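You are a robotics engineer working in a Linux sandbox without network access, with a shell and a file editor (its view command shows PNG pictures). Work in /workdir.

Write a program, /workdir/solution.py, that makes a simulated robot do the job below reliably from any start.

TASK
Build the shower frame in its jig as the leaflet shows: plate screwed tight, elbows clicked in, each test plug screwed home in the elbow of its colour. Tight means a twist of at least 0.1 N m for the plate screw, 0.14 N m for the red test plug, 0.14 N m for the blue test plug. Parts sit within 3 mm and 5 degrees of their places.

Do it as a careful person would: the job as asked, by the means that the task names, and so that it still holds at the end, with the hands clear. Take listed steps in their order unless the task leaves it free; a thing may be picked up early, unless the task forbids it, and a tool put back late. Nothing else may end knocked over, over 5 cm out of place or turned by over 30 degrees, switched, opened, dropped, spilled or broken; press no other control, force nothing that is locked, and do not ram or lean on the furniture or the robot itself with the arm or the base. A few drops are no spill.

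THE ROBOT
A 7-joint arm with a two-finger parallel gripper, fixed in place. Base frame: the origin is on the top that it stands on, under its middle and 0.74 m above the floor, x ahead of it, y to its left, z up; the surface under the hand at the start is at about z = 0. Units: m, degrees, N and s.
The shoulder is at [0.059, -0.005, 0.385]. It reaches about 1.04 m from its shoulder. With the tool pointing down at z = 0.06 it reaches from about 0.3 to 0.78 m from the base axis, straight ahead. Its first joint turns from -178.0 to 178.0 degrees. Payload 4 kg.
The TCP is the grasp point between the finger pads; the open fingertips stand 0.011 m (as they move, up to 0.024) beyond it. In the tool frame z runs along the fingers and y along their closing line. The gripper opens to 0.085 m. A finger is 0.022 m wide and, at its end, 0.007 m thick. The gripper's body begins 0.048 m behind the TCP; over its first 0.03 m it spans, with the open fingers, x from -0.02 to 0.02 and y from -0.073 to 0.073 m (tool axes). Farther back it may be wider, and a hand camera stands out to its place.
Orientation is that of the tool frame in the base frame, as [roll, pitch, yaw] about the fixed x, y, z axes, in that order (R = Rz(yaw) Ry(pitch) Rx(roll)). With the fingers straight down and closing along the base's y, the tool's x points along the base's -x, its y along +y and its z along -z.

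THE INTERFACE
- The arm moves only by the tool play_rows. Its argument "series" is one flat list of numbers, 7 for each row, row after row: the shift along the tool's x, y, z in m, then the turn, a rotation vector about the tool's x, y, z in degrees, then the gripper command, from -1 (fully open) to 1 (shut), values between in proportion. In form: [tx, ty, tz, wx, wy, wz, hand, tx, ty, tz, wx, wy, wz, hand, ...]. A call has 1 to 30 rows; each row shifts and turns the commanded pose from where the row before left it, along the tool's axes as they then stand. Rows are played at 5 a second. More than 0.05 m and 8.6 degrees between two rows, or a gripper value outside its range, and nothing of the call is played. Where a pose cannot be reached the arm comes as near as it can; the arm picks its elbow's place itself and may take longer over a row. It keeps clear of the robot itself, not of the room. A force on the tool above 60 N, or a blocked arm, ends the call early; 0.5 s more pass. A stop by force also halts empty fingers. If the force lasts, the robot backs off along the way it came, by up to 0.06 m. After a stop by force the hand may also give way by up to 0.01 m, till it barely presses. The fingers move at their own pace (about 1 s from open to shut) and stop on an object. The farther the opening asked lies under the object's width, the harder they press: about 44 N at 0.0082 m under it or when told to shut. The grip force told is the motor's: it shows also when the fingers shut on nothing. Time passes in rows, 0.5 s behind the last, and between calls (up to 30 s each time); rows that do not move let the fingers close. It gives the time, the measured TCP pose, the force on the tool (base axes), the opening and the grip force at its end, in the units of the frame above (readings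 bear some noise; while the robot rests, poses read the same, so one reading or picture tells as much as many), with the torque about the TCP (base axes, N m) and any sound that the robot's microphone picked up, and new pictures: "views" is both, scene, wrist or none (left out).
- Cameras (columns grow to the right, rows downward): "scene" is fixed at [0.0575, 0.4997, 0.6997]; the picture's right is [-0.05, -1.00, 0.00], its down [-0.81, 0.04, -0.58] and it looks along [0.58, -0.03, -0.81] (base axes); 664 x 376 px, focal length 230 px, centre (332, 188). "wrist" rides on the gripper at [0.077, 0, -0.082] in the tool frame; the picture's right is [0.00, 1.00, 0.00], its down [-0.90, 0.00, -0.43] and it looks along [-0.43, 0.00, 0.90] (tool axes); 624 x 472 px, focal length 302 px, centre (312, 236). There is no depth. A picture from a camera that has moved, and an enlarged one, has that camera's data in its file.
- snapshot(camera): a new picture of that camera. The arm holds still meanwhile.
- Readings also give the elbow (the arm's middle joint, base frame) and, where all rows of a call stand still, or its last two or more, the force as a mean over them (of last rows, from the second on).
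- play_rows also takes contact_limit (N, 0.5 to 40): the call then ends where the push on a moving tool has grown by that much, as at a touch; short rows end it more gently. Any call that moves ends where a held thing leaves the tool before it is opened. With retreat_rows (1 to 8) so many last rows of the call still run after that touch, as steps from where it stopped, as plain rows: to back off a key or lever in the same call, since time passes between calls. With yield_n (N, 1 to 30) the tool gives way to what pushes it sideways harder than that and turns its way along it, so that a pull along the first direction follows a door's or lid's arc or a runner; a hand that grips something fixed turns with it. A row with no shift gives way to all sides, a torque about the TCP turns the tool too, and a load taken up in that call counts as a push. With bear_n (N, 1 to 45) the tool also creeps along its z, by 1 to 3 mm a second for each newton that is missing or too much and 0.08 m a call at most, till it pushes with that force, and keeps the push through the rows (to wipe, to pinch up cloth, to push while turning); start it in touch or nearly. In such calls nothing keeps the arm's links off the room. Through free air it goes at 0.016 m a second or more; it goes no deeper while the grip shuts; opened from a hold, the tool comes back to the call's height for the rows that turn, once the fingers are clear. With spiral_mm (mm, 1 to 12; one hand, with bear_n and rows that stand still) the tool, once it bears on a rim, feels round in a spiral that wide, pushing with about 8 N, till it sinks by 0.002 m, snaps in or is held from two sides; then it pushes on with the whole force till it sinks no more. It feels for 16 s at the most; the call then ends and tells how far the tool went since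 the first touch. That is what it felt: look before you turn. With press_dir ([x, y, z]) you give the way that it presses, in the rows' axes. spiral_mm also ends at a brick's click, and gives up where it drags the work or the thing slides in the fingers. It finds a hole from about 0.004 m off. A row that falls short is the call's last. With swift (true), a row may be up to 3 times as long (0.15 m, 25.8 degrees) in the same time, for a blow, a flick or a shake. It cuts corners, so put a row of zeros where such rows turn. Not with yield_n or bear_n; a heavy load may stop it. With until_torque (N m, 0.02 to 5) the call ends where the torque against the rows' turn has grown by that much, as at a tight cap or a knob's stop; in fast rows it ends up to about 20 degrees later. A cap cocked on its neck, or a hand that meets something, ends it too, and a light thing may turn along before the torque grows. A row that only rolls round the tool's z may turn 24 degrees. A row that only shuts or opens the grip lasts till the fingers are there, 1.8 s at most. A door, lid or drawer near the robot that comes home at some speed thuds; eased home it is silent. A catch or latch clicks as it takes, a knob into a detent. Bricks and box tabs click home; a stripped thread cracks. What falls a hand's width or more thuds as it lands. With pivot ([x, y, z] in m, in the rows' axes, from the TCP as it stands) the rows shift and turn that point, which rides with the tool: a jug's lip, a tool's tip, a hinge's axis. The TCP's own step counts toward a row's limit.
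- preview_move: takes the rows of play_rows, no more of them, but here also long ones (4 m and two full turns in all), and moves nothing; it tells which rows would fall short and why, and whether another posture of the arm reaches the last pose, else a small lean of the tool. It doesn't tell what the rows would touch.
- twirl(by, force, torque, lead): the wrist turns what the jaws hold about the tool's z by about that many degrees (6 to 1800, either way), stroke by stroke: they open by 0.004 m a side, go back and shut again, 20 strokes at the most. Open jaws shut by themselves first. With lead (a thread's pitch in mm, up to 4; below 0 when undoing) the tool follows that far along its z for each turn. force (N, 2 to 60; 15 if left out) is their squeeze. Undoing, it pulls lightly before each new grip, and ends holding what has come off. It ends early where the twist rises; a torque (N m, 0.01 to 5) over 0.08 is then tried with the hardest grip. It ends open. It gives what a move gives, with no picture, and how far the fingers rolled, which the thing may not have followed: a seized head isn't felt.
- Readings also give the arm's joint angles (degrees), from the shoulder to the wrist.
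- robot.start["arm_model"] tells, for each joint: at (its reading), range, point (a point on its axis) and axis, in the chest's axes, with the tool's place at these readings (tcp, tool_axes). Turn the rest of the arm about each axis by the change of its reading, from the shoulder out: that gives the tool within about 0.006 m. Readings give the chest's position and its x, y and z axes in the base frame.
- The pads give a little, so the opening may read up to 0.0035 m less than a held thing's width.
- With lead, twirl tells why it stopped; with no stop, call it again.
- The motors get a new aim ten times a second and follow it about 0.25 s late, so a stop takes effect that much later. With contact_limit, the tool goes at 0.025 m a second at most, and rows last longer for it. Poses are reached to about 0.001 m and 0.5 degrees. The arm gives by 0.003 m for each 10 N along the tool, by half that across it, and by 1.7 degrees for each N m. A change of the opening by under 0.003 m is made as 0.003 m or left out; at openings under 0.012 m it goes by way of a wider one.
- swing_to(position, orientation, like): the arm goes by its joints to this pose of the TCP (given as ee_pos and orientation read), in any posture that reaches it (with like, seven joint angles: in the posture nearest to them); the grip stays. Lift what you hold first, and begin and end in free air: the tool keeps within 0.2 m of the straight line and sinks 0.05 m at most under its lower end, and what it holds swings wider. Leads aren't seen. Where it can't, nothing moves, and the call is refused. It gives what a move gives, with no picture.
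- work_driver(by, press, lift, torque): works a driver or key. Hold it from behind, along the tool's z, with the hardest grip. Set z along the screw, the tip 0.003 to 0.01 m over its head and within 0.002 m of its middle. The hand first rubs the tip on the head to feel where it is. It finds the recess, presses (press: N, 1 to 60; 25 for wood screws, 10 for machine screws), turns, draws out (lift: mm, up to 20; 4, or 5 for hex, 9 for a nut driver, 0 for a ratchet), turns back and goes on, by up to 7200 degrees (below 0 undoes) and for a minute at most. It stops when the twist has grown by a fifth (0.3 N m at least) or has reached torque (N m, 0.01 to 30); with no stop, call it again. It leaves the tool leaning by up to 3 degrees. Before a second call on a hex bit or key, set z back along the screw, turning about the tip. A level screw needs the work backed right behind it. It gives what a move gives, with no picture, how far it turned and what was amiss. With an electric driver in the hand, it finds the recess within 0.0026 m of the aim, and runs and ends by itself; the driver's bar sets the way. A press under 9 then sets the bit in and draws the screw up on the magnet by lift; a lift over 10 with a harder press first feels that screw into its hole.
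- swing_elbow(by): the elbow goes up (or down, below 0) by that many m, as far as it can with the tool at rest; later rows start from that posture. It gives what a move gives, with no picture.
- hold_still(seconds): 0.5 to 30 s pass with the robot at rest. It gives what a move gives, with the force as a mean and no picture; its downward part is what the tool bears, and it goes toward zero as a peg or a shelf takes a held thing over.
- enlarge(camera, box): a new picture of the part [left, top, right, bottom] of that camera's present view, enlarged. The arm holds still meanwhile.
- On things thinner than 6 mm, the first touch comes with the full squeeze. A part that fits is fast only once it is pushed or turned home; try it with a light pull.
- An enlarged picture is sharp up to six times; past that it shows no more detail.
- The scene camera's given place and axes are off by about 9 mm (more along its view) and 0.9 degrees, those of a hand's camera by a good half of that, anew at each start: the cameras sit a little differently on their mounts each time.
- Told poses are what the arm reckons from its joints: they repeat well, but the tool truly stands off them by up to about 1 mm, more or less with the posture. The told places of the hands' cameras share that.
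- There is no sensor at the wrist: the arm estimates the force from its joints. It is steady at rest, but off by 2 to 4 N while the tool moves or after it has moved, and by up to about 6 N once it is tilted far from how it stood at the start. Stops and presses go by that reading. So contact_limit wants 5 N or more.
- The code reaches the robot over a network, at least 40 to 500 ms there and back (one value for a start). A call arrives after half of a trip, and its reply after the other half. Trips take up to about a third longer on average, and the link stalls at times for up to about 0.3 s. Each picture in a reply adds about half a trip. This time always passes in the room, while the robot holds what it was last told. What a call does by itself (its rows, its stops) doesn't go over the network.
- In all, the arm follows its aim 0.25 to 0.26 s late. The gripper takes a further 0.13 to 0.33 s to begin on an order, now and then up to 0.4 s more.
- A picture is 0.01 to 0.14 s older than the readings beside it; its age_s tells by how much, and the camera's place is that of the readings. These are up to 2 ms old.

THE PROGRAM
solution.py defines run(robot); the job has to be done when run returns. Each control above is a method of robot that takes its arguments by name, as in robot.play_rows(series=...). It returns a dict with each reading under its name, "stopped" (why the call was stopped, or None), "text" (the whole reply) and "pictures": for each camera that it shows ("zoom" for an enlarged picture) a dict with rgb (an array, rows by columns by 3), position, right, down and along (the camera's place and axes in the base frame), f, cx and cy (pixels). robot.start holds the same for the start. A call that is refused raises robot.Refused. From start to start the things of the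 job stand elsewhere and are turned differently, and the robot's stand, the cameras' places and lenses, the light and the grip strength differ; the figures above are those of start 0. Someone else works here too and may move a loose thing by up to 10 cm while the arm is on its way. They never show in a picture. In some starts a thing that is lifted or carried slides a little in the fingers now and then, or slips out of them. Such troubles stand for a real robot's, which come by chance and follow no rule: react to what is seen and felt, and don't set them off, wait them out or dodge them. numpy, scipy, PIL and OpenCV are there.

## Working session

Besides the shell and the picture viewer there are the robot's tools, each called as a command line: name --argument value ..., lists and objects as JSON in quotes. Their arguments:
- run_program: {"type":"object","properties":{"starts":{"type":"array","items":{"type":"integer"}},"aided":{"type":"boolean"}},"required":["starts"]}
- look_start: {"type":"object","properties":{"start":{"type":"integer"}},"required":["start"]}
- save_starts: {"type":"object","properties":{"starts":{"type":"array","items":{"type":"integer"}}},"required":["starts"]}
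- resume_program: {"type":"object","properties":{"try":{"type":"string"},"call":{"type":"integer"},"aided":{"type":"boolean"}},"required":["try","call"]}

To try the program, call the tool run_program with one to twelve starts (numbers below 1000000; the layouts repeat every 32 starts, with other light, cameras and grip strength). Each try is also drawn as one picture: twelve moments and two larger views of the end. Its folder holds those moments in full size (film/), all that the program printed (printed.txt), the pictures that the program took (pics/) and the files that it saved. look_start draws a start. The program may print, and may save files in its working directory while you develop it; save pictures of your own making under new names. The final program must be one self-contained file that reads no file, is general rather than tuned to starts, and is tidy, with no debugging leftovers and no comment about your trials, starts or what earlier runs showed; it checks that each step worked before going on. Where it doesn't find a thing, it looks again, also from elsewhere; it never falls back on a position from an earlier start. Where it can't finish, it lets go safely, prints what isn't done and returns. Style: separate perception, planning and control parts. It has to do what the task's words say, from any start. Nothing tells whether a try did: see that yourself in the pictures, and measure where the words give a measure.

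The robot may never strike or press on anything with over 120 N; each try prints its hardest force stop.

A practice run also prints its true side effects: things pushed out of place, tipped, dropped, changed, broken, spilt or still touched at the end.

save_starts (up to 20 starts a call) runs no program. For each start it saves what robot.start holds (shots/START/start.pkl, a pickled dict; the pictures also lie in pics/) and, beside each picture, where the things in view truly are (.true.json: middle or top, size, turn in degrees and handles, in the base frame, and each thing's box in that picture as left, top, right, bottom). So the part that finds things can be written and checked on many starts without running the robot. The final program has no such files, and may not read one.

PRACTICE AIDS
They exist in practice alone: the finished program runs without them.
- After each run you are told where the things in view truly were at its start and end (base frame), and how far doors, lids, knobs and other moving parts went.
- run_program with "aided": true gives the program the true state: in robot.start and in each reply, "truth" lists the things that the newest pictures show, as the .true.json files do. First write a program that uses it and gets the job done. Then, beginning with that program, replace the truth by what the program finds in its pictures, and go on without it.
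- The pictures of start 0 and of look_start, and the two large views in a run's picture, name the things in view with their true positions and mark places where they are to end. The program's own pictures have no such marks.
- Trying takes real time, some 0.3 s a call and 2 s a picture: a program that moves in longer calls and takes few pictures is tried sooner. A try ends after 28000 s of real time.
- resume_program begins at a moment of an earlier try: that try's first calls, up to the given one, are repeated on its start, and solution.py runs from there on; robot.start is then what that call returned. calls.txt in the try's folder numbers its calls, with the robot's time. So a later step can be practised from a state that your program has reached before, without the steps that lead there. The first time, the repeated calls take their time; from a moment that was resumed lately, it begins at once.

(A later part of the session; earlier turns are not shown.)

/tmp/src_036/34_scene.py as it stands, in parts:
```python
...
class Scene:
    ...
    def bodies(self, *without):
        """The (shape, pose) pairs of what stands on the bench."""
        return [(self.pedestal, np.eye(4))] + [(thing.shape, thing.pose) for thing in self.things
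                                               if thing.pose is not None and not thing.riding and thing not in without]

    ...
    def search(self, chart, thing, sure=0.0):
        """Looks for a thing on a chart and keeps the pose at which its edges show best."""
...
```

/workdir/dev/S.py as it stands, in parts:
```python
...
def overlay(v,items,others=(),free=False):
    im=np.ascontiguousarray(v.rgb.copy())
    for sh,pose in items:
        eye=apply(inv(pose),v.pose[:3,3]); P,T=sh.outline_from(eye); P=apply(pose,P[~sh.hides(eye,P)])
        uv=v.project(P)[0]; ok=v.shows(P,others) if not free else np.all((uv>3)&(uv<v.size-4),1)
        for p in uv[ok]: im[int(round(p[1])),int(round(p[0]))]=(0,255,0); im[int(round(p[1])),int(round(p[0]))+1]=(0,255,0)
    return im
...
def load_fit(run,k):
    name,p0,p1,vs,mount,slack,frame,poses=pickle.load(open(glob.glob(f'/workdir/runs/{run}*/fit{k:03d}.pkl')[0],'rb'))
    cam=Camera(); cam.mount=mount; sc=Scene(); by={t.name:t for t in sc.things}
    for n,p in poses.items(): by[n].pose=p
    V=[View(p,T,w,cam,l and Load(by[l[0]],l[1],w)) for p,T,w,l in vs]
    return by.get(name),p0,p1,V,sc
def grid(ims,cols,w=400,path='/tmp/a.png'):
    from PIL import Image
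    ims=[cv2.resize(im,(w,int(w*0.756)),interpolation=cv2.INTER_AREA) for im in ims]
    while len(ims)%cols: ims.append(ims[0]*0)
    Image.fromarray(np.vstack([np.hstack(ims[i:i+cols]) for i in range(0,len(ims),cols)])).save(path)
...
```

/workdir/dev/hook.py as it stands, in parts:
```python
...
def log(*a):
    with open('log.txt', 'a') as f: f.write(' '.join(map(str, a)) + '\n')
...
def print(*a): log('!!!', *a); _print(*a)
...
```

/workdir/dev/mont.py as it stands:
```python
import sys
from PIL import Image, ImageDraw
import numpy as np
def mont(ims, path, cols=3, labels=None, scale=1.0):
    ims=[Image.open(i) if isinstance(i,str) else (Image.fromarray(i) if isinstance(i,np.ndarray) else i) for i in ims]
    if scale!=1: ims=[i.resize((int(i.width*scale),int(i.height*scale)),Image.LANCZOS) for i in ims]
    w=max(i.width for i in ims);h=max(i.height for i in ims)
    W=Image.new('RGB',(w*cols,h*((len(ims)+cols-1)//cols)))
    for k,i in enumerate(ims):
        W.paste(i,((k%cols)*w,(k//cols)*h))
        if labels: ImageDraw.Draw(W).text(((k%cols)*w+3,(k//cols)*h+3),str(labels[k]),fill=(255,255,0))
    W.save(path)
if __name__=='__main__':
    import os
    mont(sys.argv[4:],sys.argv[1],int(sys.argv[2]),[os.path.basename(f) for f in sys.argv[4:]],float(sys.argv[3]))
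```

```bash
cd /workdir && dev/L 038_start129 c810 19 x | cut -c1-175; dev/L 038_start137 18 19 x | grep 'until_torque\|fit\|!!!\|truth' | sed 's/stopped in row \([0-9]*\).*/STOP \1/; s/housed.*blue test/blue/' | cut -c1-190
```

```text
  #810 p 4  t1586.6 [354.5,88.8,175.4] [179.8,0.0,118.4] F[-1.3,0.9,2.6] T[-0.29,-0.19,0.01] w13.4 g0 q[15,24,-2,130,1,25,100] ez0.77
  #811 p 7 {cl6} t1588.7 [354.9,89.0,155.4] [-179.8,-0.2,118.4] F[-2.1,0.9,3.0] T[-0.11,-0.28,-0.08] w13.4 g0 q[15,28,-2,131,2,22,100] ez0.76
  #812 p 30 {'until_torque': 0.3} t1594.0 [354.9,89.3,154.8] [-179.7,0.1,42.1] F[0.2,0.1,1.8] T[-0.03,0.01,0.06] w13.4 g0 q[30,28,18,132,-23,23,49] ez0.76 stopped in row 14: t
  #813 p 1  t1594.9 [354.9,88.9,154.7] [-179.7,0.2,52.4] F[-1.0,0.2,1.9] T[-0.12,-0.01,-0.11] w13.4 g0 q[28,28,16,132,-19,23,56] ez0.76
  #814 p 1  t1596.1 [354.9,89.0,154.7] [-179.7,0.1,52.4] F[-1.0,0.1,1.9] T[-0.12,0.0,-0.11] w26.9 g0 q[28,28,16,132,-19,23,56] ez0.76
  #815 p 5  t1597.8 [354.7,89.5,179.5] [-179.7,0.1,52.4] F[-1.4,0.6,3.1] T[-0.21,-0.12,-0.12] w26.9 g0 q[31,24,18,130,-16,28,53] ez0.77
  #816 p 1  t1599.0 [354.6,89.5,179.5] [-179.7,0.1,52.4] F[-1.3,1.0,2.8] T[-0.28,-0.13,-0.11] w13.4 g0 q[31,24,18,130,-16,28,53] ez0.77
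  #817 p 5  t1600.7 [354.7,89.4,180.5] [-179.7,0.1,52.4] F[-2.4,0.8,2.2] T[-0.19,-0.29,-0.1] w13.4 g0 q[31,24,18,130,-16,28,53] ez0.77
 fit111 refit blue test plug s0.70 n231 (354.4 89.1 110.6 y-132.22 t0.0) d[ 0.32 -0.15 -0.4 ][ 0.    0.   -4.32]
  #819 p 5  t1602.6 [354.7,89.3,174.4] [179.9,-0.1,48.0] F[-1.7,1.4,2.8] T[-0.23,-0.19,0.19] w13.4 g0 q[31,25,19,131,-18,26,50] ez0.77
  #820 p 6 {cl6} t1604.4 [354.1,89.0,155.1] [180.0,-0.1,47.5] F[0.8,0.9,2.6] T[-0.14,0.1,-0.08] w13.4 g0 q[29,28,16,132,-20,22,52] ez0.76
  #821 p 10 {'until_torque': 0.3} t1606.3 [353.9,88.7,154.8] [-180.0,-0.1,33.5] F[-2.2,1.6,1.1] T[-0.34,-0.33,0.17] w13.4 g0 q[31,28,20,132,-24,23,42] ez0.76 stopped in row 6:
  #822 p 1  t1607.2 [353.7,88.9,154.7] [180.0,-0.1,43.7] F[-0.5,0.9,2.9] T[-0.33,-0.15,0.25] w13.4 g0 q[29,28,17,132,-21,22,49] ez0.76
  #823 p 1  t1608.4 [353.7,88.8,154.7] [180.0,-0.1,43.6] F[-0.5,1.0,2.9] T[-0.34,-0.16,0.25] w26.9 g0 q[29,28,17,132,-21,22,49] ez0.76
  #824 p 5  t1610.1 [353.9,89.0,180.8] [180.0,-0.1,43.6] F[-1.5,0.3,0.3] T[-0.14,-0.19,0.02] w26.9 g0 q[32,24,20,131,-17,28,45] ez0.77
  #825 p 1  t1611.4 [353.9,89.1,180.4] [180.0,-0.1,43.6] F[-1.2,0.5,0.7] T[-0.17,-0.14,0.03] w13.4 g0 q[32,24,20,131,-17,28,45] ez0.77
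  #826 p 5  t1613.0 [355.0,89.1,180.1] [180.0,-0.1,43.6] F[-0.7,0.2,1.8] T[-0.09,-0.04,0.0] w13.4 g0 q[32,24,20,131,-17,28,45] ez0.77
 fit112 refit blue test plug s0.68 n233 (354.4 89.1 110.2 y-137.70 t0.0) d[ 0.03 -0.07 -0.4 ][ 0.   0.  -1.2]
  truth housed stud [0.296,0.3,0.047] 0.0 t0; housed stud [0.295,0.03,0.047] 0.0 t0; drilled noggin [0.356,0.164,0.062] 90.0 t0; clip noggin [0.235,0.165,0.075] -90.0 t0; mixe
 fit104 refit blue test plug s0.75 n217 (354.3 191.4 114.0 y0.56 t0.0) d[-0.06 -0.06 -0.48][0.   0.   0.74]
  #765 p 7 {'until_torque': 0.3} t1585.5 [354.6,191.6,157.9] [-180.0,0.0,-96.9] F[0.2,-1.5,1.7] T[0.29,0.02,-0.02] w14.0 g1 q[52,32,27,124,-28,30,-101] ez0.74
 fit105 refit blue test plug s0.71 n216 (354.6 191.2 113.9 y-86.94 t0.0) d[0.21 0.29 0.41][ 0.    0.   -0.04]
  #774 p 13 {'until_torque': 0.3} t1607.4 [354.5,191.3,158.3] [-179.9,0.2,-97.2] F[0.1,-0.8,0.6] T[0.07,0.05,0.04] w14.0 g1 q[70,39,54,125,-51,41,-78] ez0.71
 fit106 refit blue test plug s0.70 n220 (354.5 191.0 112.4 y92.59 t0.0) d[-0.19  0.09 -0.6 ][ 0.    0.   -0.21]
  #785 p 13 {'until_torque': 0.3} t1633.6 [354.6,191.5,157.6] [-179.9,0.1,-97.4] F[0.0,-2.1,0.5] T[0.72,0.03,-0.01] w14.0 g2 q[70,40,54,125,-51,41,-78] ez0.71
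 fit107 refit blue test plug s0.72 n216 (354.6 191.0 112.0 y-87.48 t0.0) d[0.03 0.06 0.5 ][ 0.    0.   -0.08]
  #796 p 30 {'until_torque': 0.3} t1663.6 [354.5,191.1,155.9] [-179.9,0.3,-96.8] F[-0.2,-0.8,1.1] T[0.24,-0.15,0.06] w14.4 g1 q[68,38,51,125,-50,39,-79] ez0.71
 fit108 refit blue test plug s0.71 n217 (354.5 190.8 110.8 y93.00 t0.0) d[-0.13  0.11 -0.29][ 0.   0.  -0.2]
  #807 p 30 {'until_torque': 0.3} t1688.5 [354.6,190.8,155.0] [179.8,-0.2,69.0] F[-0.2,-0.5,-0.2] T[0.43,0.25,0.02] w13.6 g0 q[37,30,6,124,-7,26,43] ez0.75 STOP 5
 fit109 refit blue test plug s0.77 n248 (354.6 190.9 110.9 y76.73 t0.0) d[ 0.08 -0.12  0.12][ 0.    0.   -2.27]
  #816 p 10 {'until_torque': 0.3} t1702.4 [354.3,190.9,154.8] [180.0,0.0,46.8] F[0.5,-2.0,1.5] T[0.57,0.06,0.0] w14.4 g1 q[41,31,11,124,-12,26,26] ez0.75
 fit110 refit blue test plug s0.76 n202 (354.4 191.1 110.6 y56.98 t0.0) d[ 0.02  0.28 -0.17][0.   0.   0.18]
  #825 p 24 {'until_torque': 0.3} t1716.2 [354.3,191.2,154.5] [-179.8,0.0,32.2] F[0.7,-1.2,0.3] T[0.39,-0.02,-0.08] w13.6 g0 q[44,31,15,124,-17,27,17] ez0.74 STOP 5
 fit111 refit blue test plug s0.74 n209 (354.6 191.1 110.7 y40.70 t0.0) d[ 0.21 -0.1   0.16][ 0.   0.  -1.5]
  #834 p 10 {'until_torque': 0.3} t1730.2 [354.2,191.4,154.9] [179.9,-0.1,10.6] F[0.4,-1.1,1.0] T[0.3,-0.08,0.04] w14.4 g1 q[48,31,20,124,-22,28,0] ez0.74
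 fit112 refit blue test plug s0.74 n208 (354.4 191.3 110.7 y21.67 t0.0) d[-0.15  0.27  0.06][0.   0.   1.07]
  #843 p 19 {'until_torque': 0.3} t1745.9 [354.8,191.4,155.3] [179.9,-0.2,-97.0] F[0.6,-0.9,0.7] T[0.29,0.04,-0.08] w14.4 g1 q[69,39,51,125,-49,40,-80] ez0.71
 fit113 refit blue test plug s0.71 n212 (354.9 190.9 109.9 y-86.82 t0.0) d[ 0.43  0.48 -0.22][0.   0.   0.18]
  #854 p 30 {'until_torque': 0.3} t1775.2 [354.7,190.9,154.3] [-179.9,-0.1,-97.0] F[-0.3,-2.1,1.3] T[0.52,0.0,0.0] w14.4 g1 q[69,39,51,125,-50,40,-79] ez0.71
 fit114 refit blue test plug s0.70 n216 (354.6 191.1 109.1 y93.16 t0.0) d[0.24 0.23 0.13][0.   0.   0.16]
  #865 p 30 {'until_torque': 0.3} t1799.1 [354.6,191.1,153.3] [-180.0,-0.2,78.7] F[-0.4,-2.1,1.3] T[0.59,-0.11,-0.16] w13.6 g0 q[34,31,2,124,-2,26,48] ez0.75 STOP 3
 fit115 refit blue test plug s0.72 n225 (354.7 191.0 109.2 y87.11 t0.0) d[-0.12 -0.07  0.13][ 0.    0.   -1.59]
  #874 p 10 {'until_torque': 0.3} t1813.7 [354.5,191.1,153.1] [179.9,-0.1,57.2] F[0.4,-2.3,-0.4] T[0.48,-0.13,0.04] w14.4 g1 q[38,31,7,124,-8,26,32] ez0.75
 fit116 refit blue test plug s0.74 n213 (354.7 191.2 109.2 y67.30 t0.0) d[0.18 0.07 0.08][0.  0.  0.1]
  #883 p 26 {'until_torque': 0.3} t1828.9 [354.9,191.5,153.0] [-180.0,0.0,-8.8] F[0.3,-1.9,0.6] T[0.49,-0.08,-0.1] w19.6 g0 q[52,32,26,124,-29,29,-13] ez0.74 STOP 13
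 fit117 refit blue test plug s0.72 n214 (354.4 191.2 108.9 y0.44 t0.0) d[-0.25 -0.05  0.02][ 0.    0.   -0.76]
  #892 p 10 {'until_torque': 0.3} t1842.3 [354.2,191.4,152.5] [180.0,-0.1,-15.9] F[-0.1,-2.7,1.2] T[0.58,0.12,0.44] w16.4 g17 q[53,33,27,124,-30,29,-19] ez0.74 STOP 8
!!! blue test plug tight: the blue test plug doesn't go home
 fit118 refit blue test plug s0.73 n243 (354.2 191.4 109.1 y0.25 t0.0) d[-0.26  0.19  0.17][0.   0.   6.15]
  #901 p 15 {'until_torque': 0.3} t1855.9 [354.1,191.6,153.8] [179.9,0.0,-17.5] F[-0.4,-2.7,1.2] T[0.61,-0.22,0.37] w17.2 g22 q[53,32,27,124,-29,30,-21] ez0.74 STOP 5
 fit119 refit blue test plug s0.67 n229 (354.6 191.5 109.0 y0.13 t0.0) d[0.35 0.18 0.01][0.   0.   7.63]
  #910 p 10 {'until_torque': 0.3} t1877.0 [354.4,191.4,152.4] [-179.9,-0.1,165.0] F[-1.7,-1.9,1.6] T[0.49,-0.11,0.29] w15.9 g19 q[33,31,0,124,0,26,133] ez0.75 STOP 6
 fit120 refit blue test plug s0.70 n247 (354.4 191.3 108.5 y-0.17 t0.0) d[-0.1  -0.18 -0.53][0.   0.   4.83]
  truth housed stud [0.295,0.401,0.047] 0.0 t0; housed stud [0.295,0.131,0.047] 0.0 t0; drilled noggin [0.355,0.266,0.062] 90.0 t0; clip noggin [0.235,0.266,0.075] 90.0 t0; mixer plate [0.35
```

```bash
cd /workdir && python - <<'EOF'
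import glob,re,ast
import numpy as np
for f in sorted(glob.glob('runs/038*/log.txt')):
    L=open(f).read().split('\n'); step=''
    for i,l in enumerate(L):
        if l.startswith('==='): step=l.split()[1]
        if 'REFUSED' in l:
            d=ast.literal_eval(l[l.index('{'):l.index('}')+1])
            prev=[x for x in L[:i] if ' q[' in x][-1]; nxt=[x for x in L[i:] if ' q[' in x][0]
            q=lambda x: re.search(r' q(\[.*?\])',x)[1].replace(' ','')
            print(f[14:17],step,q(prev),'->',str(np.round(d['like']).astype(int).tolist()).replace(' ',''),np.round(d['position'],2),'got',q(nxt))
EOF
for d in runs/03[68]*; do echo "${d:5:12} $(grep "until_torque': 0.3.*stopped" $d/log.txt | sed 's/.*T\[.*, \(.*\)\] w\([0-9.]*\) g\([0-9]*\).*/\1:\2/' | tr '\n' ' ')"; done
```

```text
128 6 [-22,12,0,134,85,-25,4] -> [11,12,0,134,29,25,27] [ 0.39 -0.    0.24] got [-9,13,-22,133,38,28,17]
128 7 [-64,12,1,134,97,-26,1] -> [10,12,0,134,32,25,37] [ 0.4  -0.01  0.24] got [-11,14,-25,133,43,29,26]
128 17 [-26,33,-5,141,44,-7,-36] -> [-20,37,0,123,142,-11,-137] [ 0.47 -0.11  0.12] got [-39,40,-26,122,46,13,-38]
129 2 [59,46,-3,92,-61,21,34] -> [55,29,0,136,-131,-13,77] [0.29 0.23 0.15] got [86,34,43,137,-58,16,6]
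129 6 [-20,12,0,134,-135,-25,22] -> [-8,12,0,134,-57,0,25] [ 0.49 -0.06  0.28] got [-10,12,-2,134,-63,0,32]
129 7 [-19,12,1,134,-134,-24,21] -> [-8,12,0,134,-57,0,25] [ 0.49 -0.06  0.28] got [-7,12,1,134,-62,0,30]
130 6 [-40,12,1,134,103,-25,-4] -> [10,12,0,134,-19,25,-36] [0.37 0.1  0.23] got [-10,14,-23,133,-6,24,-50]
130 7 [-40,12,0,134,103,-25,-4] -> [10,12,0,134,-20,25,-35] [0.37 0.1  0.23] got [-11,14,-24,133,-6,24,-49]
131 6 [51,12,-1,134,-106,-25,29] -> [4,12,0,134,21,25,29] [ 0.38 -0.02  0.23] got [31,13,32,135,4,23,48]
132 7 [-32,12,0,134,105,-25,-26] -> [4,12,0,134,18,25,34] [ 0.38 -0.02  0.23] got [-27,16,-37,133,37,30,14]
133 6 [-16,12,0,134,106,-25,-28] -> [6,12,0,134,-26,25,-33] [0.37 0.09 0.24] got [-23,15,-34,133,-4,23,-56]
133 7 [-14,12,2,134,133,-26,-37] -> [-5,12,0,134,54,0,-36] [ 0.49 -0.04  0.28] got [-5,12,0,134,61,0,-43]
134 2 [59,12,-2,134,-37,0,-19] -> [56,12,0,134,-117,-25,48] [0.37 0.24 0.27] got [48,12,-8,134,-115,-26,46]
134 6 [-1,12,-2,134,-142,-26,18] -> [12,12,0,134,-61,0,23] [0.49 0.09 0.28] got [10,12,-2,134,-68,0,30]
134 7 [10,12,-1,134,-133,-25,24] -> [17,12,0,134,-56,0,26] [0.48 0.13 0.28] got [14,12,-3,134,-63,0,33]
135 6 [-40,12,0,134,104,-25,-15] -> [4,12,0,134,20,25,30] [ 0.38 -0.02  0.23] got [-23,15,-33,133,37,29,12]
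136 6 [-14,12,2,134,133,-26,-38] -> [4,12,0,134,23,25,26] [ 0.38 -0.03  0.24] got [-19,14,-27,133,36,28,12]
137 2 [71,12,-1,134,22,25,-73] -> [64,12,0,134,-47,0,-13] [0.25 0.39 0.28] got [61,12,-2,134,0,0,-60]
137 2 [61,12,-2,134,0,0,-60] -> [56,12,0,134,-116,-25,47] [0.37 0.24 0.27] got [47,12,-10,134,-113,-27,44]
137 6 [12,12,0,134,-40,23,-61] -> [90,12,0,134,0,25,-1] [0.06 0.31 0.23] got [63,15,-32,133,19,27,-20]
137 7 [82,12,0,134,1,23,-61] -> [83,40,0,117,1,23,-61] [0.11 0.39 0.11] got [79,40,-5,116,8,23,-68]
137 7 [84,12,0,134,-95,-25,-2] -> [121,56,0,126,-96,-50,-2] [0.1  0.39 0.11] got [109,57,-16,125,-93,-63,-3]
137 7 [107,57,-19,126,-92,-66,-3] -> [84,12,0,134,-92,-25,-3] [0.23 0.4  0.3 ] got [68,13,-18,134,-91,-29,-4]
137 7 [68,13,-18,134,-91,-29,-4] -> [23,12,0,134,26,25,34] [0.38 0.07 0.24] got [39,12,19,134,16,23,45]
151 6 [-40,12,-1,134,79,-25,-5] -> [-2,12,0,134,25,25,29] [ 0.38 -0.07  0.24] got [-27,14,-29,133,38,29,16]
151 7 [-23,12,-1,134,133,-25,-27] -> [-2,12,0,134,25,25,30] [ 0.38 -0.07  0.24] got [-26,14,-27,133,38,29,16]
036_start117 0.2:13.7 0.64:16.0 0.63:16.4 0.21:13.7 0.88:14.0 0.41:16.4 
036_start118 0.2:14.5 0.52:15.5 1.14:13.2 0.29:15.5 
036_start119 
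036_start120 -0.01:13.4 0.26:14.7 0.42:15.7 -0.09:14.7 0.32:16.3 
036_start121 0.02:23.2 0.15:14.7 0.05:17.3 0.32:15.2 
036_start122 0.12:13.7 0.66:15.5 0.43:15.5 0.55:16.3 0.54:16.3 
036_start123 0.34:15.7 0.28:15.7 0.27:16.0 0.21:15.2 
036_start124 0.01:20.4 0.15:16.6 0.23:15.9 0.22:16.3 
036_start125 -0.09:17.2 0.51:16.0 0.43:15.2 0.47:15.6 
036_start126 1.11:13.6 0.4:16.0 0.33:15.3 0.31:15.3 
036_start127 0.36:16.1 0.26:15.6 0.41:12.8 0.31:15.6 
038_start128 -0.03:15.3 0.32:16.4 0.82:13.6 0.43:16.8 
038_start129 0.01:13.4 0.41:15.4 0.37:15.7 0.06:13.4 0.17:13.4 
038_start130 1.2:14.0 0.38:15.5 0.53:15.5 0.39:15.5 
038_start131 0.7:12.2 0.44:16.6 0.39:15.7 0.43:15.7 
038_start132 -0.26:13.7 0.3:15.5 0.11:15.2 -0.15:13.7 0.07:15.9 0.23:15.9 
038_start133 1.01:14.1 0.33:15.6 0.45:15.6 0.5:16.1 
038_start134 0.02:14.4 0.41:16.8 1.01:13.5 0.29:16.5 
038_start135 0.97:13.9 0.16:16.5 0.1:13.9 0.08:14.9 
038_start136 -0.02:17.6 0.33:16.4 0.07:15.6 0.3:16.0 
038_start137 0.02:17.2 0.17:14.4 0.02:13.6 -0.08:13.6 -0.16:13.6 -0.1:19.6 0.44:16.4 0.37:17.2 0.29:15.9 
038_start151 0.49:15.6 0.31:15.6 0.45:16.3 0.37:16.3 
```

```bash
cd /workdir && for r in 133 136 135; do echo == $r; grep -B7 -A4 '!!!' runs/038_start$r/log.txt | sed 's/ q\[.*\] ez0...//; s/ T\[[^]]*\]//; s/, /,/g' | cut -c1-170; done; dev/L 038_start128 17 18 | grep -v '^  #[0-9]* \(p [0-9]*  t\|swing\)' | cut -c1-200 | head -40
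```

```text
== 133
  same False
  #457 play_rows 4  t860.8 [355.0,140.9,105.8] [-179.7,0.0,135.3] F[-0.9,-1.4,-1.8] w15.2 g0
  #458 play_rows 1  t862.2 [355.5,140.6,105.9] [-179.7,0.1,135.3] F[0.9,-1.3,-0.5] w10.8 g54
  #459 play_rows 10  t866.0 [355.7,141.2,106.0] [179.9,-0.1,-89.7] F[0.2,-1.9,-1.8] w10.8 g54
  #460 play_rows 1  t867.9 [355.5,141.3,106.1] [179.9,-0.1,-89.7] F[0.2,-1.6,-0.8] w15.2 g0
  #461 play_rows 12  t871.0 [355.3,140.7,106.1] [180.0,0.1,135.9] F[-0.1,-1.3,-2.4] w15.2 g0
 fit66 refit second plate screw s0.35 n217 (355.3 141.1 83.4 y-90.01 t0.0) d[-0.2   0.03 -1.18][0. 0. 0.]
!!! second plate screw run down: the second plate screw doesn't show in its insert
  #463 play_rows 1  t872.3 [355.2,140.7,106.0] [-179.9,0.1,135.8] F[-0.1,-1.2,-2.2] w20.5 g0
  #464 play_rows 7  t874.3 [355.7,141.0,146.5] [180.0,0.1,135.8] F[-0.4,-1.6,-3.5] w20.5 g0
  #465 play_rows 1  t875.4 [355.7,141.0,146.4] [-179.9,0.1,135.8] F[-0.3,-1.7,-3.4] w15.2 g0
  #466 play_rows 5  t877.0 [355.4,141.1,124.7] [-179.9,0.1,135.8] F[0.2,-3.3,-1.5] w15.2 g0
== 136
  same False
  #435 play_rows 4  t852.6 [354.6,140.6,105.6] [179.8,0.1,135.3] F[-1.0,0.9,1.4] w15.2 g0
  #436 play_rows 1  t854.0 [354.2,140.1,105.6] [180.0,0.1,135.3] F[-2.2,-1.6,2.0] w10.4 g44
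  #437 play_rows 10  t857.8 [354.5,140.4,105.7] [179.9,-0.1,-89.6] F[-0.2,-0.3,-0.8] w10.4 g44
  #438 play_rows 1  t860.1 [354.5,140.4,105.4] [179.9,0.0,-89.6] F[-1.1,1.3,1.5] w15.2 g0
  #439 play_rows 12  t863.4 [354.7,140.8,106.1] [-179.9,0.0,135.4] F[-0.6,0.6,0.9] w15.2 g0
 fit64 refit second plate screw s0.35 n217 (354.4 140.1 82.8 y-90.12 t0.0) d[-0.04  0.12 -1.48][0. 0. 0.]
!!! second plate screw run down: the second plate screw doesn't show in its insert
  #441 play_rows 1  t864.7 [354.7,140.8,106.1] [-179.9,0.0,135.2] F[-0.6,0.6,1.0] w20.4 g0
  #442 play_rows 7  t866.7 [354.5,140.3,146.1] [-179.9,0.0,135.2] F[-0.6,0.8,0.6] w20.4 g0
  #443 play_rows 1  t868.0 [354.5,140.3,145.9] [-179.9,0.0,135.2] F[-0.5,0.8,0.7] w15.2 g0
  #444 play_rows 5  t869.6 [353.6,140.1,124.5] [-179.8,-0.1,135.7] F[-0.4,1.1,0.5] w15.2 g0
== 135
  #289 play_rows 5  t547.6 [510.5,-270.8,47.0] [179.7,-50.2,-2.2] F[-2.0,0.9,0.1] w20.8 g0
 fit39 refit second plate screw s0.56 n303 (524.6 -271.3 5.3 y177.50 t79.1) d[-0.11  0.09 -0.17][-0.35 -0.    0.07]
  #291 play_rows 4  t549.2 [510.4,-270.8,46.9] [179.7,-50.2,-2.2] F[-2.0,0.8,0.2] w20.8 g0
  #292 play_rows 6 {'contact_limit': 9} t551.0 [510.9,-271.6,28.1] [-179.5,-50.1,-2.4] F[0.2,-0.6,0.6] w20.8 g0
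  #293 play_rows 7 {'contact_limit': 6} t553.2 [510.2,-271.2,23.7] [-179.5,-50.1,-2.4] F[-1.0,-0.8,1.6] w20.8 g0 stopped in row 7: the force on the tool changed by as muc
  #294 play_rows 1  t554.6 [510.2,-271.3,23.8] [-179.6,-50.1,-2.4] F[-0.5,-1.2,1.3] w10.6 g58
  #295 play_rows 5  t556.2 [510.6,-271.3,36.0] [-179.6,-50.1,-2.4] F[-0.6,1.2,-0.1] w10.6 g58
!!! second plate screw in its insert: can't make out the second plate screw in the fingers
  #297 play_rows 5  t559.3 [510.4,-271.1,108.7] [-179.5,-50.0,-2.4] F[0.3,-0.7,-1.6] w10.6 g57
  #298 swing_to 0 {'like': [-30,57,0,136,1,-63,0]} t562.5 [511.4,-260.9,108.7] [-179.5,-50.0,-30.0] F[1.4,-0.1,0.8] w10.6 g57
  #299 play_rows 7  t564.5 [510.6,-261.4,43.8] [-179.5,-50.0,-30.0] F[0.5,-0.7,1.1] w10.6 g57
  #300 play_rows 10 {'contact_limit': 7} t567.3 [511.1,-261.5,24.0] [-179.6,-50.5,-30.5] F[0.2,-0.4,1.3] w10.6 g58 stopped in row 10: the force on the tool changed by as 
=== 17 blue test plug in its elbow (call 721,cpu 99)
 fit99 refit blue elbow s0.67 n382 (353.9 91.0 82.4 y-179.96 t0.0) d[-0.84 -0.26  0.  ][ 0.    0.   -0.32]
 fit100 refit blue test plug s0.07 n268 (477.7 -157.1 0.6 y-14.81 t0.0) d[ 0.29 10.26  0.06][0.  0.  1.3]
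 hunt blue test plug (474.5 -166.9 0.6 y-16.12 t0.0)
  guess hunt01 [ 0.47 -0.17] 0.25
   -> [ 0.48 -0.13  0.02] cpu 1
  search_anyhow hunt02 [ 0.48 -0.13] 0.0822
   -> True cpu 12
  truth red test plug [0.356,0.241,0.129] -31.0 t0; blue test plug [0.478,-0.127,0.013] -91.0 t117;
 found (495.1 -127.7 21.2 y-91.88 t115.4) middle [ 478.39 -127.18   13.29]
!!! blue test plug in its elbow: found no way to take the blue test plug
 fit101 refit blue elbow s0.73 n338 (354.6 90.9 82.4 y-179.78 t0.0) d[-0.77  0.12  0.  ][0.   0.   0.18]
 fit102 refit blue test plug s0.60 n274 (495.1 -127.6 20.7 y-91.49 t115.4) d[-0.15 -0.48  0.17][-0.    0.36 -0.17]
 fit103 refit blue test plug s0.56 n275 (495.2 -127.6 20.6 y-91.47 t115.4) d[ 0.02 -0.17 -0.02][-0.    0.02 -0.01]
  #755 p 11 {cl9} t1686.0 [467.7,-127.1,22.9] [-179.9,-10.4,-1.2] F[-0.8,1.8,0.7] w50.0 g0
  #764 p 10 {cl7} t1707.7 [384.1,-80.4,32.1] [179.6,47.2,-14.3] F[-0.2,-0.1,4.5] w34.0 g45
 hunt blue test plug (395.4 -83.2 7.3 y-103.90 t58.3)
  truth red test plug [0.356,0.241,0.129] -31.0 t0; blue test plug [0.38,-0.082,0.017] -104.0 t56;
 found (392.3 -84.1 5.6 y-103.91 t47.8) middle [378.75 -82.01  17.97]
 fit104 refit blue test plug s0.44 n265 (392.2 -83.7 2.8 y-102.63 t47.8) d[-0.01 -2.17 -1.73][-0.13  0.94  0.86]
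 fit105 refit blue test plug s0.40 n253 (391.5 -84.1 2.4 y-103.12 t47.8) d[ 0.54 -0.68  0.26][ 0.05 -0.36 -0.33]
  #784 p 10 {cl9} t1759.1 [370.4,-82.7,32.7] [-174.0,-11.6,-14.3] F[-0.5,0.2,0.2] w47.2 g0
  #796 p 7 {cl6} t1786.3 [362.3,86.5,156.6] [-179.3,35.6,-29.3] F[-0.8,0.2,2.7] w34.4 g45 stopped in row 7: contact
  #798 p 7 {cl6} t1790.2 [361.3,85.2,156.7] [-179.5,36.0,-29.5] F[-0.6,-0.6,-0.3] w34.4 g45 stopped in row 7: contact
  #801 p 7 {cl6} t1796.1 [362.7,85.9,156.6] [-179.0,35.9,-29.1] F[0.5,-0.8,0.4] w34.4 g45 stopped in row 7: contact
  #803 p 7 {cl6} t1800.0 [362.3,87.3,156.6] [-179.0,35.9,-29.1] F[-0.4,-1.3,2.3] w34.4 g45 stopped in row 7: contact
  #805 p 7 {cl6} t1804.2 [360.9,86.9,156.0] [-179.0,35.9,-29.1] F[0.3,-2.9,0.6] w34.4 g44 stopped in row 7: contact
 fit106 refit blue test plug s0.51 n221 (354.5 90.8 114.9 y-122.24 t0.0) d[ 0.18 -0.1  -0.53][ 0.    0.   -2.24]
  truth housed stud [0.296,0.301,0.047] 0.0 t0; housed stud [0.295,0.031,0.047] 180.0 t0; drilled noggin [0.355,0.166,0.062] 90.0 t0; clip noggin [0.235,0.165,0.075] -90.0 t0; mixer plate [0.355,0.166
```

```bash
cd /workdir && grep -n 'truth\|^===' runs/038_start128/log.txt | sed 's/truth.*\(blue test plug[^;]*\);.*/\1/' | grep -v truth | cut -c1-70 | tr '\n' '|' | cut -c1-1500; echo; ls runs/038_start128/ | grep -v '^fit\|^state' | tr '\n' ' '; ls runs/038_start128/film | tr '\n' ' '; ls runs/038_start128/pics | head -5
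```

```text
1:=== 0 survey of the bench (call 0, cpu 1)|15:  blue test plug [0.475, -0.167, 0.019] -16.0 t0|32:=== 1 right stud in the jig (call 25, cpu 20)|59:  blue test plug [0.475, -0.167, 0.019] -16.0 t0|60:=== 2 left stud in the jig (call 54, cpu 22)|88:  blue test plug [0.475, -0.167, 0.019] -16.0 t0|89:=== 3 drilled noggin on the studs (call 84, cpu 24)|116:  blue test plug [0.475, -0.167, 0.019] -16.0 t0|117:=== 4 clip noggin on the studs (call 113, cpu 28)|144:  blue test plug [0.475, -0.167, 0.019] -16.0 t0|145:=== 5 mixer plate on the drilled noggin (call 142, cpu 31)|169:  blue test plug [0.475, -0.167, 0.019] -16.0 t0|170:=== 6 first plate screw in its insert (call 168, cpu 34)|232:  blue test plug [0.526, -0.098, 0.019] -24.0 t0|233:=== 7 second plate screw in its insert (call 229, cpu 47)|342:  blue test plug [0.478, -0.127, 0.013] -91.0 t117|343:=== 8 first plate screw run down (call 339, cpu 87)|398:  blue test plug [0.478, -0.127, 0.013] -91.0 t117|399:=== 9 second plate screw run down (call 387, cpu 88)|467:  blue test plug [0.478, -0.127, 0.013] -91.0 t117|468:=== 10 mixer plate square (call 446, cpu 89)|473:  blue test plug [0.478, -0.127, 0.013] -91.0 t117|474:=== 11 first plate screw tight (call 449, cpu 89)|535:  blue test plug [0.478, -0.127, 0.013] -91.0 t117|536:=== 12 second plate screw tight (call 505, cpu 90)|582:  blue test plug [0.478, -0.127, 0.013] -91.0 t117|583:=== 13 red elbow clicked in (call 548, cpu 90)|619:  blue test plug [0.478, -0.127, 0.013] 

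calls.txt film film.png hunt01.pkl hunt02.pkl log.txt pics printed.txt solution.py survey.pkl 00_0s.png 01_82s.png 02_120s.png 03_197s.png 04_328s.png 05_507s.png 06_699s.png 07_956s.png 08_1177s.png 09_1456s.png 10_1705s.png 11_2055s.png 000_scene.json
000_scene.png
000_wrist.json
000_wrist.png
003_wrist.json
```

```bash
cd /workdir && dev/L 038_start128 7 8 x | sed 's/ T\[[^]]*\]//; s/ F\[[^]]*\]//; s/ ez.*//' | grep -v ' p 1  ' | cut -c1-150 | head -64
```

```text
=== 7 second plate screw in its insert (call 229,cpu 47)
 hunt second plate screw False
  #231 swing_to 0 {'like': [32,40,0,112,0,29,-32]} t504.3 [413.3,226.0,123.7] [-179.8,0.1,0.0] w84.8 g0 q[32,40,-1,112,1,29,-33]
  #232 swing_to 0 {'like': [-9,43,0,112,0,25,0]} t507.2 [474.2,-69.6,96.1] [-179.7,0.2,-9.1] w84.8 g0 q[-10,43,0,112,0,25,1]
  #233 swing_to 0 {'like': [-9,48,0,99,0,34,0]} t508.9 [537.9,-79.6,96.6] [-179.8,0.3,-9.1] w84.8 g0 q[-10,48,0,98,0,34,1]
  #234 p 5  t510.8 [537.8,-79.9,88.6] [-179.8,0.2,-9.1] w84.8 g0 q[-10,49,0,99,0,33,1]
  truth mixer plate [0.355,0.166,0.088] -90.0 t0; plate screw [0.569,-0.085,0.004] -20.0 t79; plate screw [0.355,0.191,0.081] 56.0 t0;
 found (563.7 -83.7 6.9 y160.35 t79.0) middle [569.36 -85.72   5.73]
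  #236 p 3  t514.1 [538.0,-80.1,96.7] [-179.8,0.1,-9.1] w84.8 g0 q[-10,48,0,99,0,34,1]
  #237 swing_to 0 {'like': [-9,43,0,112,0,25,0]} t515.8 [473.8,-69.4,96.5] [-179.8,0.1,-9.1] w85.3 g0 q[-10,43,0,112,0,25,1]
  #238 swing_to 0 {'like': [5,42,0,112,0,26,0]} t517.5 [477.7,35.8,105.4] [179.7,0.1,5.3] w84.8 g0 q[5,42,0,112,0,26,0]
  #239 swing_to 0 {'like': [5,41,0,116,0,23,0]} t518.8 [456.7,34.0,104.5] [179.8,0.1,5.2] w84.8 g0 q[5,41,0,116,0,23,0]
 fit33 refit screw stand s0.90 n228 (480.1 39.0 -1.0 y89.89 t0.0) d[ 0.25  0.54 -0.96][0.   0.   0.01]
  #241 swing_to 0 {'like': [5,12,0,134,0,23,0]} t529.8 [379.6,26.0,231.7] [179.8,-10.7,5.3] w85.3 g0 q[4,12,-1,134,1,23,0]
  #242 swing_to 0 {'like': [-11,12,0,134,0,25,112]} t536.4 [365.3,-61.2,229.8] [171.5,3.4,100.2] w84.8 g0 q[-13,12,-1,134,0,25,112]
  #243 swing_to 0 {'like': [-11,51,0,90,0,39,112]} t539.5 [574.4,-102.5,96.2] [-180.0,-0.1,100.4] w84.8 g0 q[-12,51,-2,90,2,39,110]
  #244 p 5  t541.3 [574.5,-102.2,78.2] [-180.0,-0.1,100.4] w84.8 g0 q[-12,53,-2,90,2,37,110]
 fit34 refit second plate screw s0.55 n307 (563.2 -82.9 6.8 y160.57 t79.0) d[ 0.24 -0.56  0.63][-0.22  0.    0.04]
  #247 p 5  t550.4 [568.8,-87.4,48.1] [-180.0,-0.1,100.4] w28.4 g0 q[-11,56,-2,92,2,32,108]
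 fit35 refit second plate screw s0.28 n303 (563.2 -83.3 6.5 y158.50 t79.0) d[ 0.24  0.34 -0.17][ 2.03  0.   -0.39]
 hunt second plate screw (563.2 -82.9 6.8 y160.57 t79.0)
  #250 p 4  t555.0 [568.5,-87.6,96.6] [179.9,-0.1,100.4] w85.3 g0 q[-11,50,-2,92,3,38,108]
  #251 swing_to 0 {'like': [-9,41,0,89,0,50,90]} t557.1 [571.1,-82.9,189.2] [-179.9,-0.1,80.5] w85.3 g0 q[-10,41,-1,89,1,50,89]
  #253 swing_to 0 {'like': [-10,41,0,89,0,50,30]} t561.7 [571.5,-85.9,188.8] [-179.7,0.0,20.8] w85.3 g0 q[-10,41,0,89,0,50,31]
  #255 swing_to 0 {'like': [-9,30,0,124,1,7,89]} t566.3 [508.8,-72.4,178.3] [159.9,0.0,80.4] w85.3 g0 q[-10,30,-1,124,8,6,82]
  #257 swing_to 0 {'like': [-19,43,0,107,0,31,93]} t569.5 [480.5,-146.8,111.8] [-180.0,0.1,74.2] w85.3 g0 q[-21,43,-2,107,3,30,91]
  #258 p 5  t571.4 [480.5,-146.4,88.5] [-180.0,0.1,74.3] w85.3 g0 q[-21,46,-2,107,4,27,90]
  #260 p 3  t574.8 [481.2,-146.6,96.3] [179.9,0.1,74.3] w85.3 g0 q[-20,45,-1,107,2,28,92]
  #261 swing_to 0 {'like': [-12,50,0,92,0,38,93]} t576.6 [561.7,-111.2,96.3] [-179.8,0.1,80.6] w85.3 g0 q[-13,50,0,92,0,38,93]
  #262 p 5  t578.5 [561.3,-111.3,88.7] [-179.9,0.1,80.5] w85.3 g0 q[-13,51,0,92,0,37,93]
  truth mixer plate [0.355,0.166,0.088] -90.0 t0; plate screw [0.569,-0.085,0.004] -20.0 t79;
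 found (563.5 -83.4 6.9 y160.41 t79.0) middle [569.21 -85.38   5.73]
  #264 p 3  t588.2 [561.5,-111.4,99.6] [-179.9,0.1,80.5] w85.3 g0 q[-13,50,0,92,0,38,93]
  #265 swing_to 0 {'like': [-12,43,0,112,0,25,93]} t590.4 [469.2,-90.5,99.4] [180.0,0.1,80.6] w85.3 g0 q[-13,43,-1,112,2,25,92]
  #266 swing_to 0 {'like': [-24,47,0,107,-32,37,-43]} t598.1 [472.9,-76.5,99.2] [-179.9,19.9,-94.5] w85.3 g0 q[-24,47,1,108,-33,37,-42]
  #267 swing_to 0 {'like': [-22,54,0,87,-26,48,-54]} t600.1 [565.7,-94.3,99.0] [180.0,20.0,-94.5] w85.3 g0 q[-22,54,0,88,-26,48,-54]
  #268 p 5  t602.0 [566.5,-93.9,79.9] [-179.9,20.0,-94.5] w85.3 g0 q[-22,56,0,88,-26,46,-52]
 fit36 refit second plate screw s0.62 n264 (563.6 -83.3 5.4 y160.01 t79.0) d[ 1.48 -0.07 -0.33][ 0.39  0.   -0.08]
  #271 p 5  t613.3 [568.3,-90.0,48.9] [-179.9,20.0,-95.0] w29.3 g0 q[-22,59,-1,87,-27,43,-52]
 fit37 refit second plate screw s0.66 n268 (563.4 -83.2 5.0 y160.21 t79.0) d[ 0.41 -0.05  0.18][-0.2   0.    0.04]
  #273 p 4  t615.7 [568.3,-90.0,49.0] [-179.9,20.0,-95.0] w29.3 g0 q[-22,59,-1,87,-27,43,-52]
  #274 p 7 {cl9} t618.0 [568.8,-89.1,28.7] [-179.9,20.0,-95.0] w29.3 g0 q[-22,61,-1,87,-28,41,-51]
  #275 p 7 {cl6} t620.1 [568.4,-89.2,25.7] [-180.0,19.9,-95.0] w29.3 g0 q[-22,62,-1,87,-28,41,-51]
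  #277 p 5  t624.1 [568.3,-89.3,37.6] [-179.9,19.9,-94.5] w21.1 g45 q[-22,60,-1,87,-28,42,-51]
  #278 p 5  t626.1 [568.9,-90.1,111.9] [-179.9,19.9,-94.5] w21.1 g45 q[-21,52,1,87,-26,50,-54]
  #279 swing_to 0 {'like': [-65,50,0,94,-5,56,-8]} t629.6 [249.6,-357.8,112.0] [179.9,19.8,-77.0] w21.1 g45 q[-65,50,0,94,-4,56,-9]
  #280 p 7  t631.9 [249.6,-357.9,45.7] [179.9,19.8,-77.0] w21.1 g45 q[-65,57,0,94,-5,49,-8]
  #281 p 10 {cl7} t634.8 [249.5,-357.3,26.4] [179.9,19.8,-77.0] w21.1 g45 q[-65,60,0,93,-5,47,-8]
  #283 p 6  t638.4 [249.8,-357.9,76.4] [180.0,20.1,-76.6] w31.6 g0 q[-65,54,0,94,-5,52,-8]
  #285 p 3  t644.5 [249.8,-357.8,101.1] [180.0,20.1,-76.6] w85.3 g0 q[-65,51,0,94,-5,55,-8]
  #286 swing_to 0 {'like': [-62,12,0,134,-5,25,-8]} t647.7 [215.1,-270.6,230.2] [-175.9,-8.2,-74.9] w85.3 g0 q[-63,12,0,134,-5,25,-7]
  #287 swing_to 0 {'like': [-71,12,0,134,107,-25,-2]} t654.4 [305.0,-326.0,281.1] [147.1,-12.5,45.8] w85.3 g0 q[-70,12,2,134,106,-26,0]
  #288 swing_to 0 {'like': [-108,57,0,122,107,-50,-2]} t657.5 [181.8,-352.9,100.9] [179.4,-49.9,-1.9] w85.3 g0 q[-107,57,2,122,106,-52,-1]
  #289 p 6  t659.6 [181.9,-352.4,38.5] [179.4,-49.8,-1.9] w85.3 g0 q[-109,67,0,118,102,-49,6]
 fit38 refit second plate screw s0.53 n292 (242.7 -352.1 5.0 y175.67 t79.0) d[ 1.22 -0.95 -0.09][ 3.13 -0.01 -0.61]
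  #292 p 6  t665.5 [229.0,-350.7,46.4] [179.8,-49.9,-5.2] w20.9 g0 q[-105,66,-5,123,90,-45,12]
 fit39 refit second plate screw s0.58 n307 (242.9 -351.8 4.5 y176.21 t79.0) d[ 0.47 -0.28 -0.27][-0.53  0.    0.1 ]
  #294 p 4  t667.8 [228.9,-350.9,46.4] [179.7,-49.9,-4.7] w20.9 g0 q[-105,66,-4,122,90,-45,12]
  #295 p 6 {cl9} t669.9 [228.9,-350.6,27.5] [179.8,-49.9,-4.7] w20.9 g0 q[-105,69,-4,121,89,-45,14]
  #296 p 7 {cl6} t672.3 [228.7,-350.4,23.3] [179.8,-49.9,-4.7] w20.9 g0 q[-105,70,-4,121,89,-45,14]
  #298 p 5  t676.0 [228.8,-350.5,35.3] [179.8,-49.9,-4.7] w10.4 g45 q[-105,68,-4,122,90,-45,13]
  #300 p 5  t679.2 [229.4,-350.1,118.5] [179.8,-49.9,-4.7] w10.4 g45 q[-105,54,-4,127,97,-46,1]
  #301 swing_to 0 {'like': [-64,12,0,134,97,-25,1]} t682.6 [352.1,-310.7,294.6] [144.4,-16.7,46.1] w10.4 g44 q[-64,12,1,134,97,-26,1]
  #302 swing_to REFUSED {'position': [0.39563229555628726,-0.009930633653207566,0.24130926219410936],'orientation': [163.24197730730586,6.799092724341
```

```bash
cd /workdir/dev && cat > t25.py <<'EOF'
from S import *
from PIL import Image
ims=[]
for run,k in (('038_start133',65),('038_start133',66),('038_start136',64)):
    t,p0,p1,V,sc=load_fit(run,k); ims.append(overlay(V[0],[(t.shape,p1)],sc.bodies(t)))
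print(sorted(glob.glob('/workdir/runs/038_start135/pics/29*')))
ims.append(np.array(Image.open(glob.glob('/workdir/runs/038_start135/pics/296*png')[0]).convert('RGB')))
grid(ims,2,520)
EOF
python t25.py; grep -h 'refit.*plate screw' ../runs/038*/log.txt | sed 's/.* s\(0\.[0-9]\).*/\1/' | sort | uniq -c
```

```text
['/workdir/runs/038_start135/pics/293_zoom.json', '/workdir/runs/038_start135/pics/293_zoom.png', '/workdir/runs/038_start135/pics/299_wrist.json', '/workdir/runs/038_start135/pics/299_wrist.png']
      1 0.0
      1 0.2
      2 0.3
      7 0.4
     44 0.5
     47 0.6
    205 0.7
    165 0.8Traceback (most recent call last):
  File "/workdir/dev/t25.py", line 7, in <module>
    ims.append(np.array(Image.open(glob.glob('/workdir/runs/038_start135/pics/296*png')[0]).convert('RGB')))
                                   ~~~~~~~~~~~~~~~~~~~~~~~~~~~~~~~~~~~~~~~~~~~~~~~~~~~~^^^
IndexError: list index out of range
```

```bash
cd /workdir/dev && sed -i 's/296\*png/293*png/' t25.py && python t25.py >/dev/null
```

```text
(no output)
```

View /tmp/a.png

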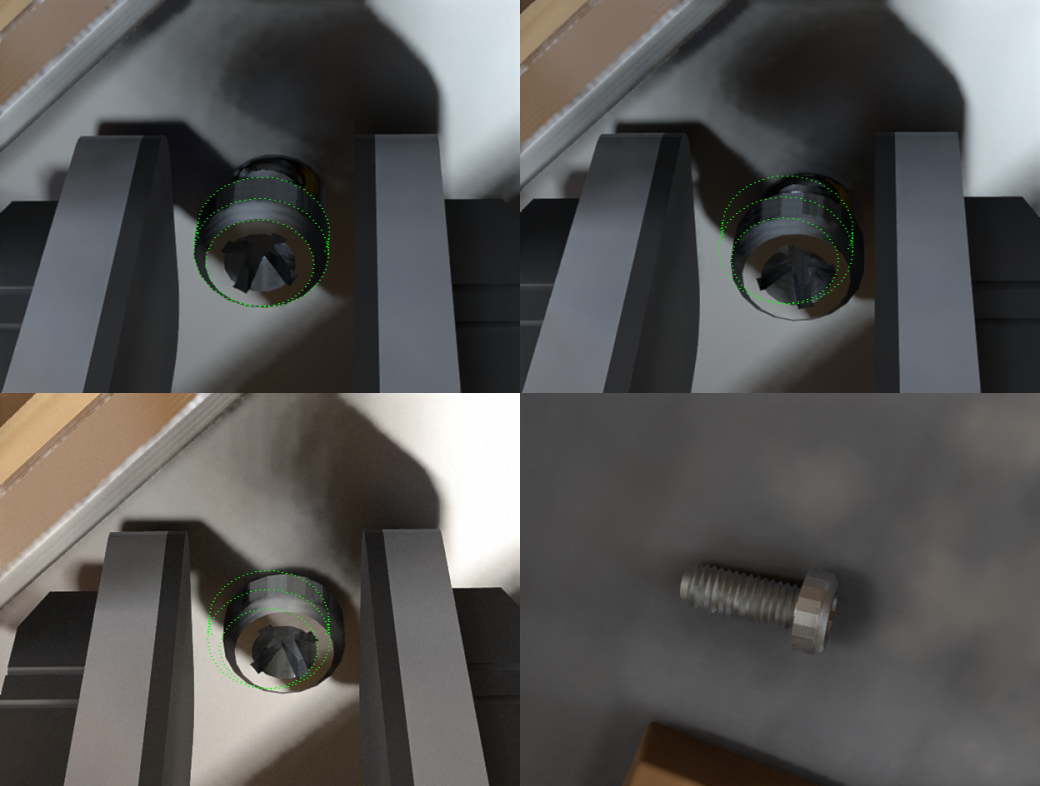

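```bash
cd /workdir && ls runs/038_start135/pics | grep png | awk -F_ '$1>270 && $1<320' | tr '\n' ' '; grep -n -i 'refus' runs/038_start135/calls.txt | head -3 | cut -c1-200; sed -n 1,5p runs/038_start135/calls.txt | cut -c1-200; grep -n ' 55[4-9]\.\| 54[0-9]\.' runs/038_start135/calls.txt | cut -c1-120
```

```text
271_zoom.png 276_zoom.png 281_zoom.png 287_zoom.png 293_zoom.png 299_wrist.png 305_zoom.png 308_zoom.png 1 1.2 s play_rows
2 3.6 s swing_to
3 3.7 s snapshot
4 6.2 s swing_to
5 6.3 s snapshot
284:284 540.8 s swing_to
285:285 542.6 s play_rows
286:286 542.7 s enlarge
287:287 546.0 s play_rows
288:288 547.6 s play_rows
289:289 547.7 s enlarge
290:290 549.2 s play_rows
293:293 554.6 s play_rows
294:294 556.2 s play_rows
295:295 556.3 s enlarge
296:296 559.3 s play_rows
```

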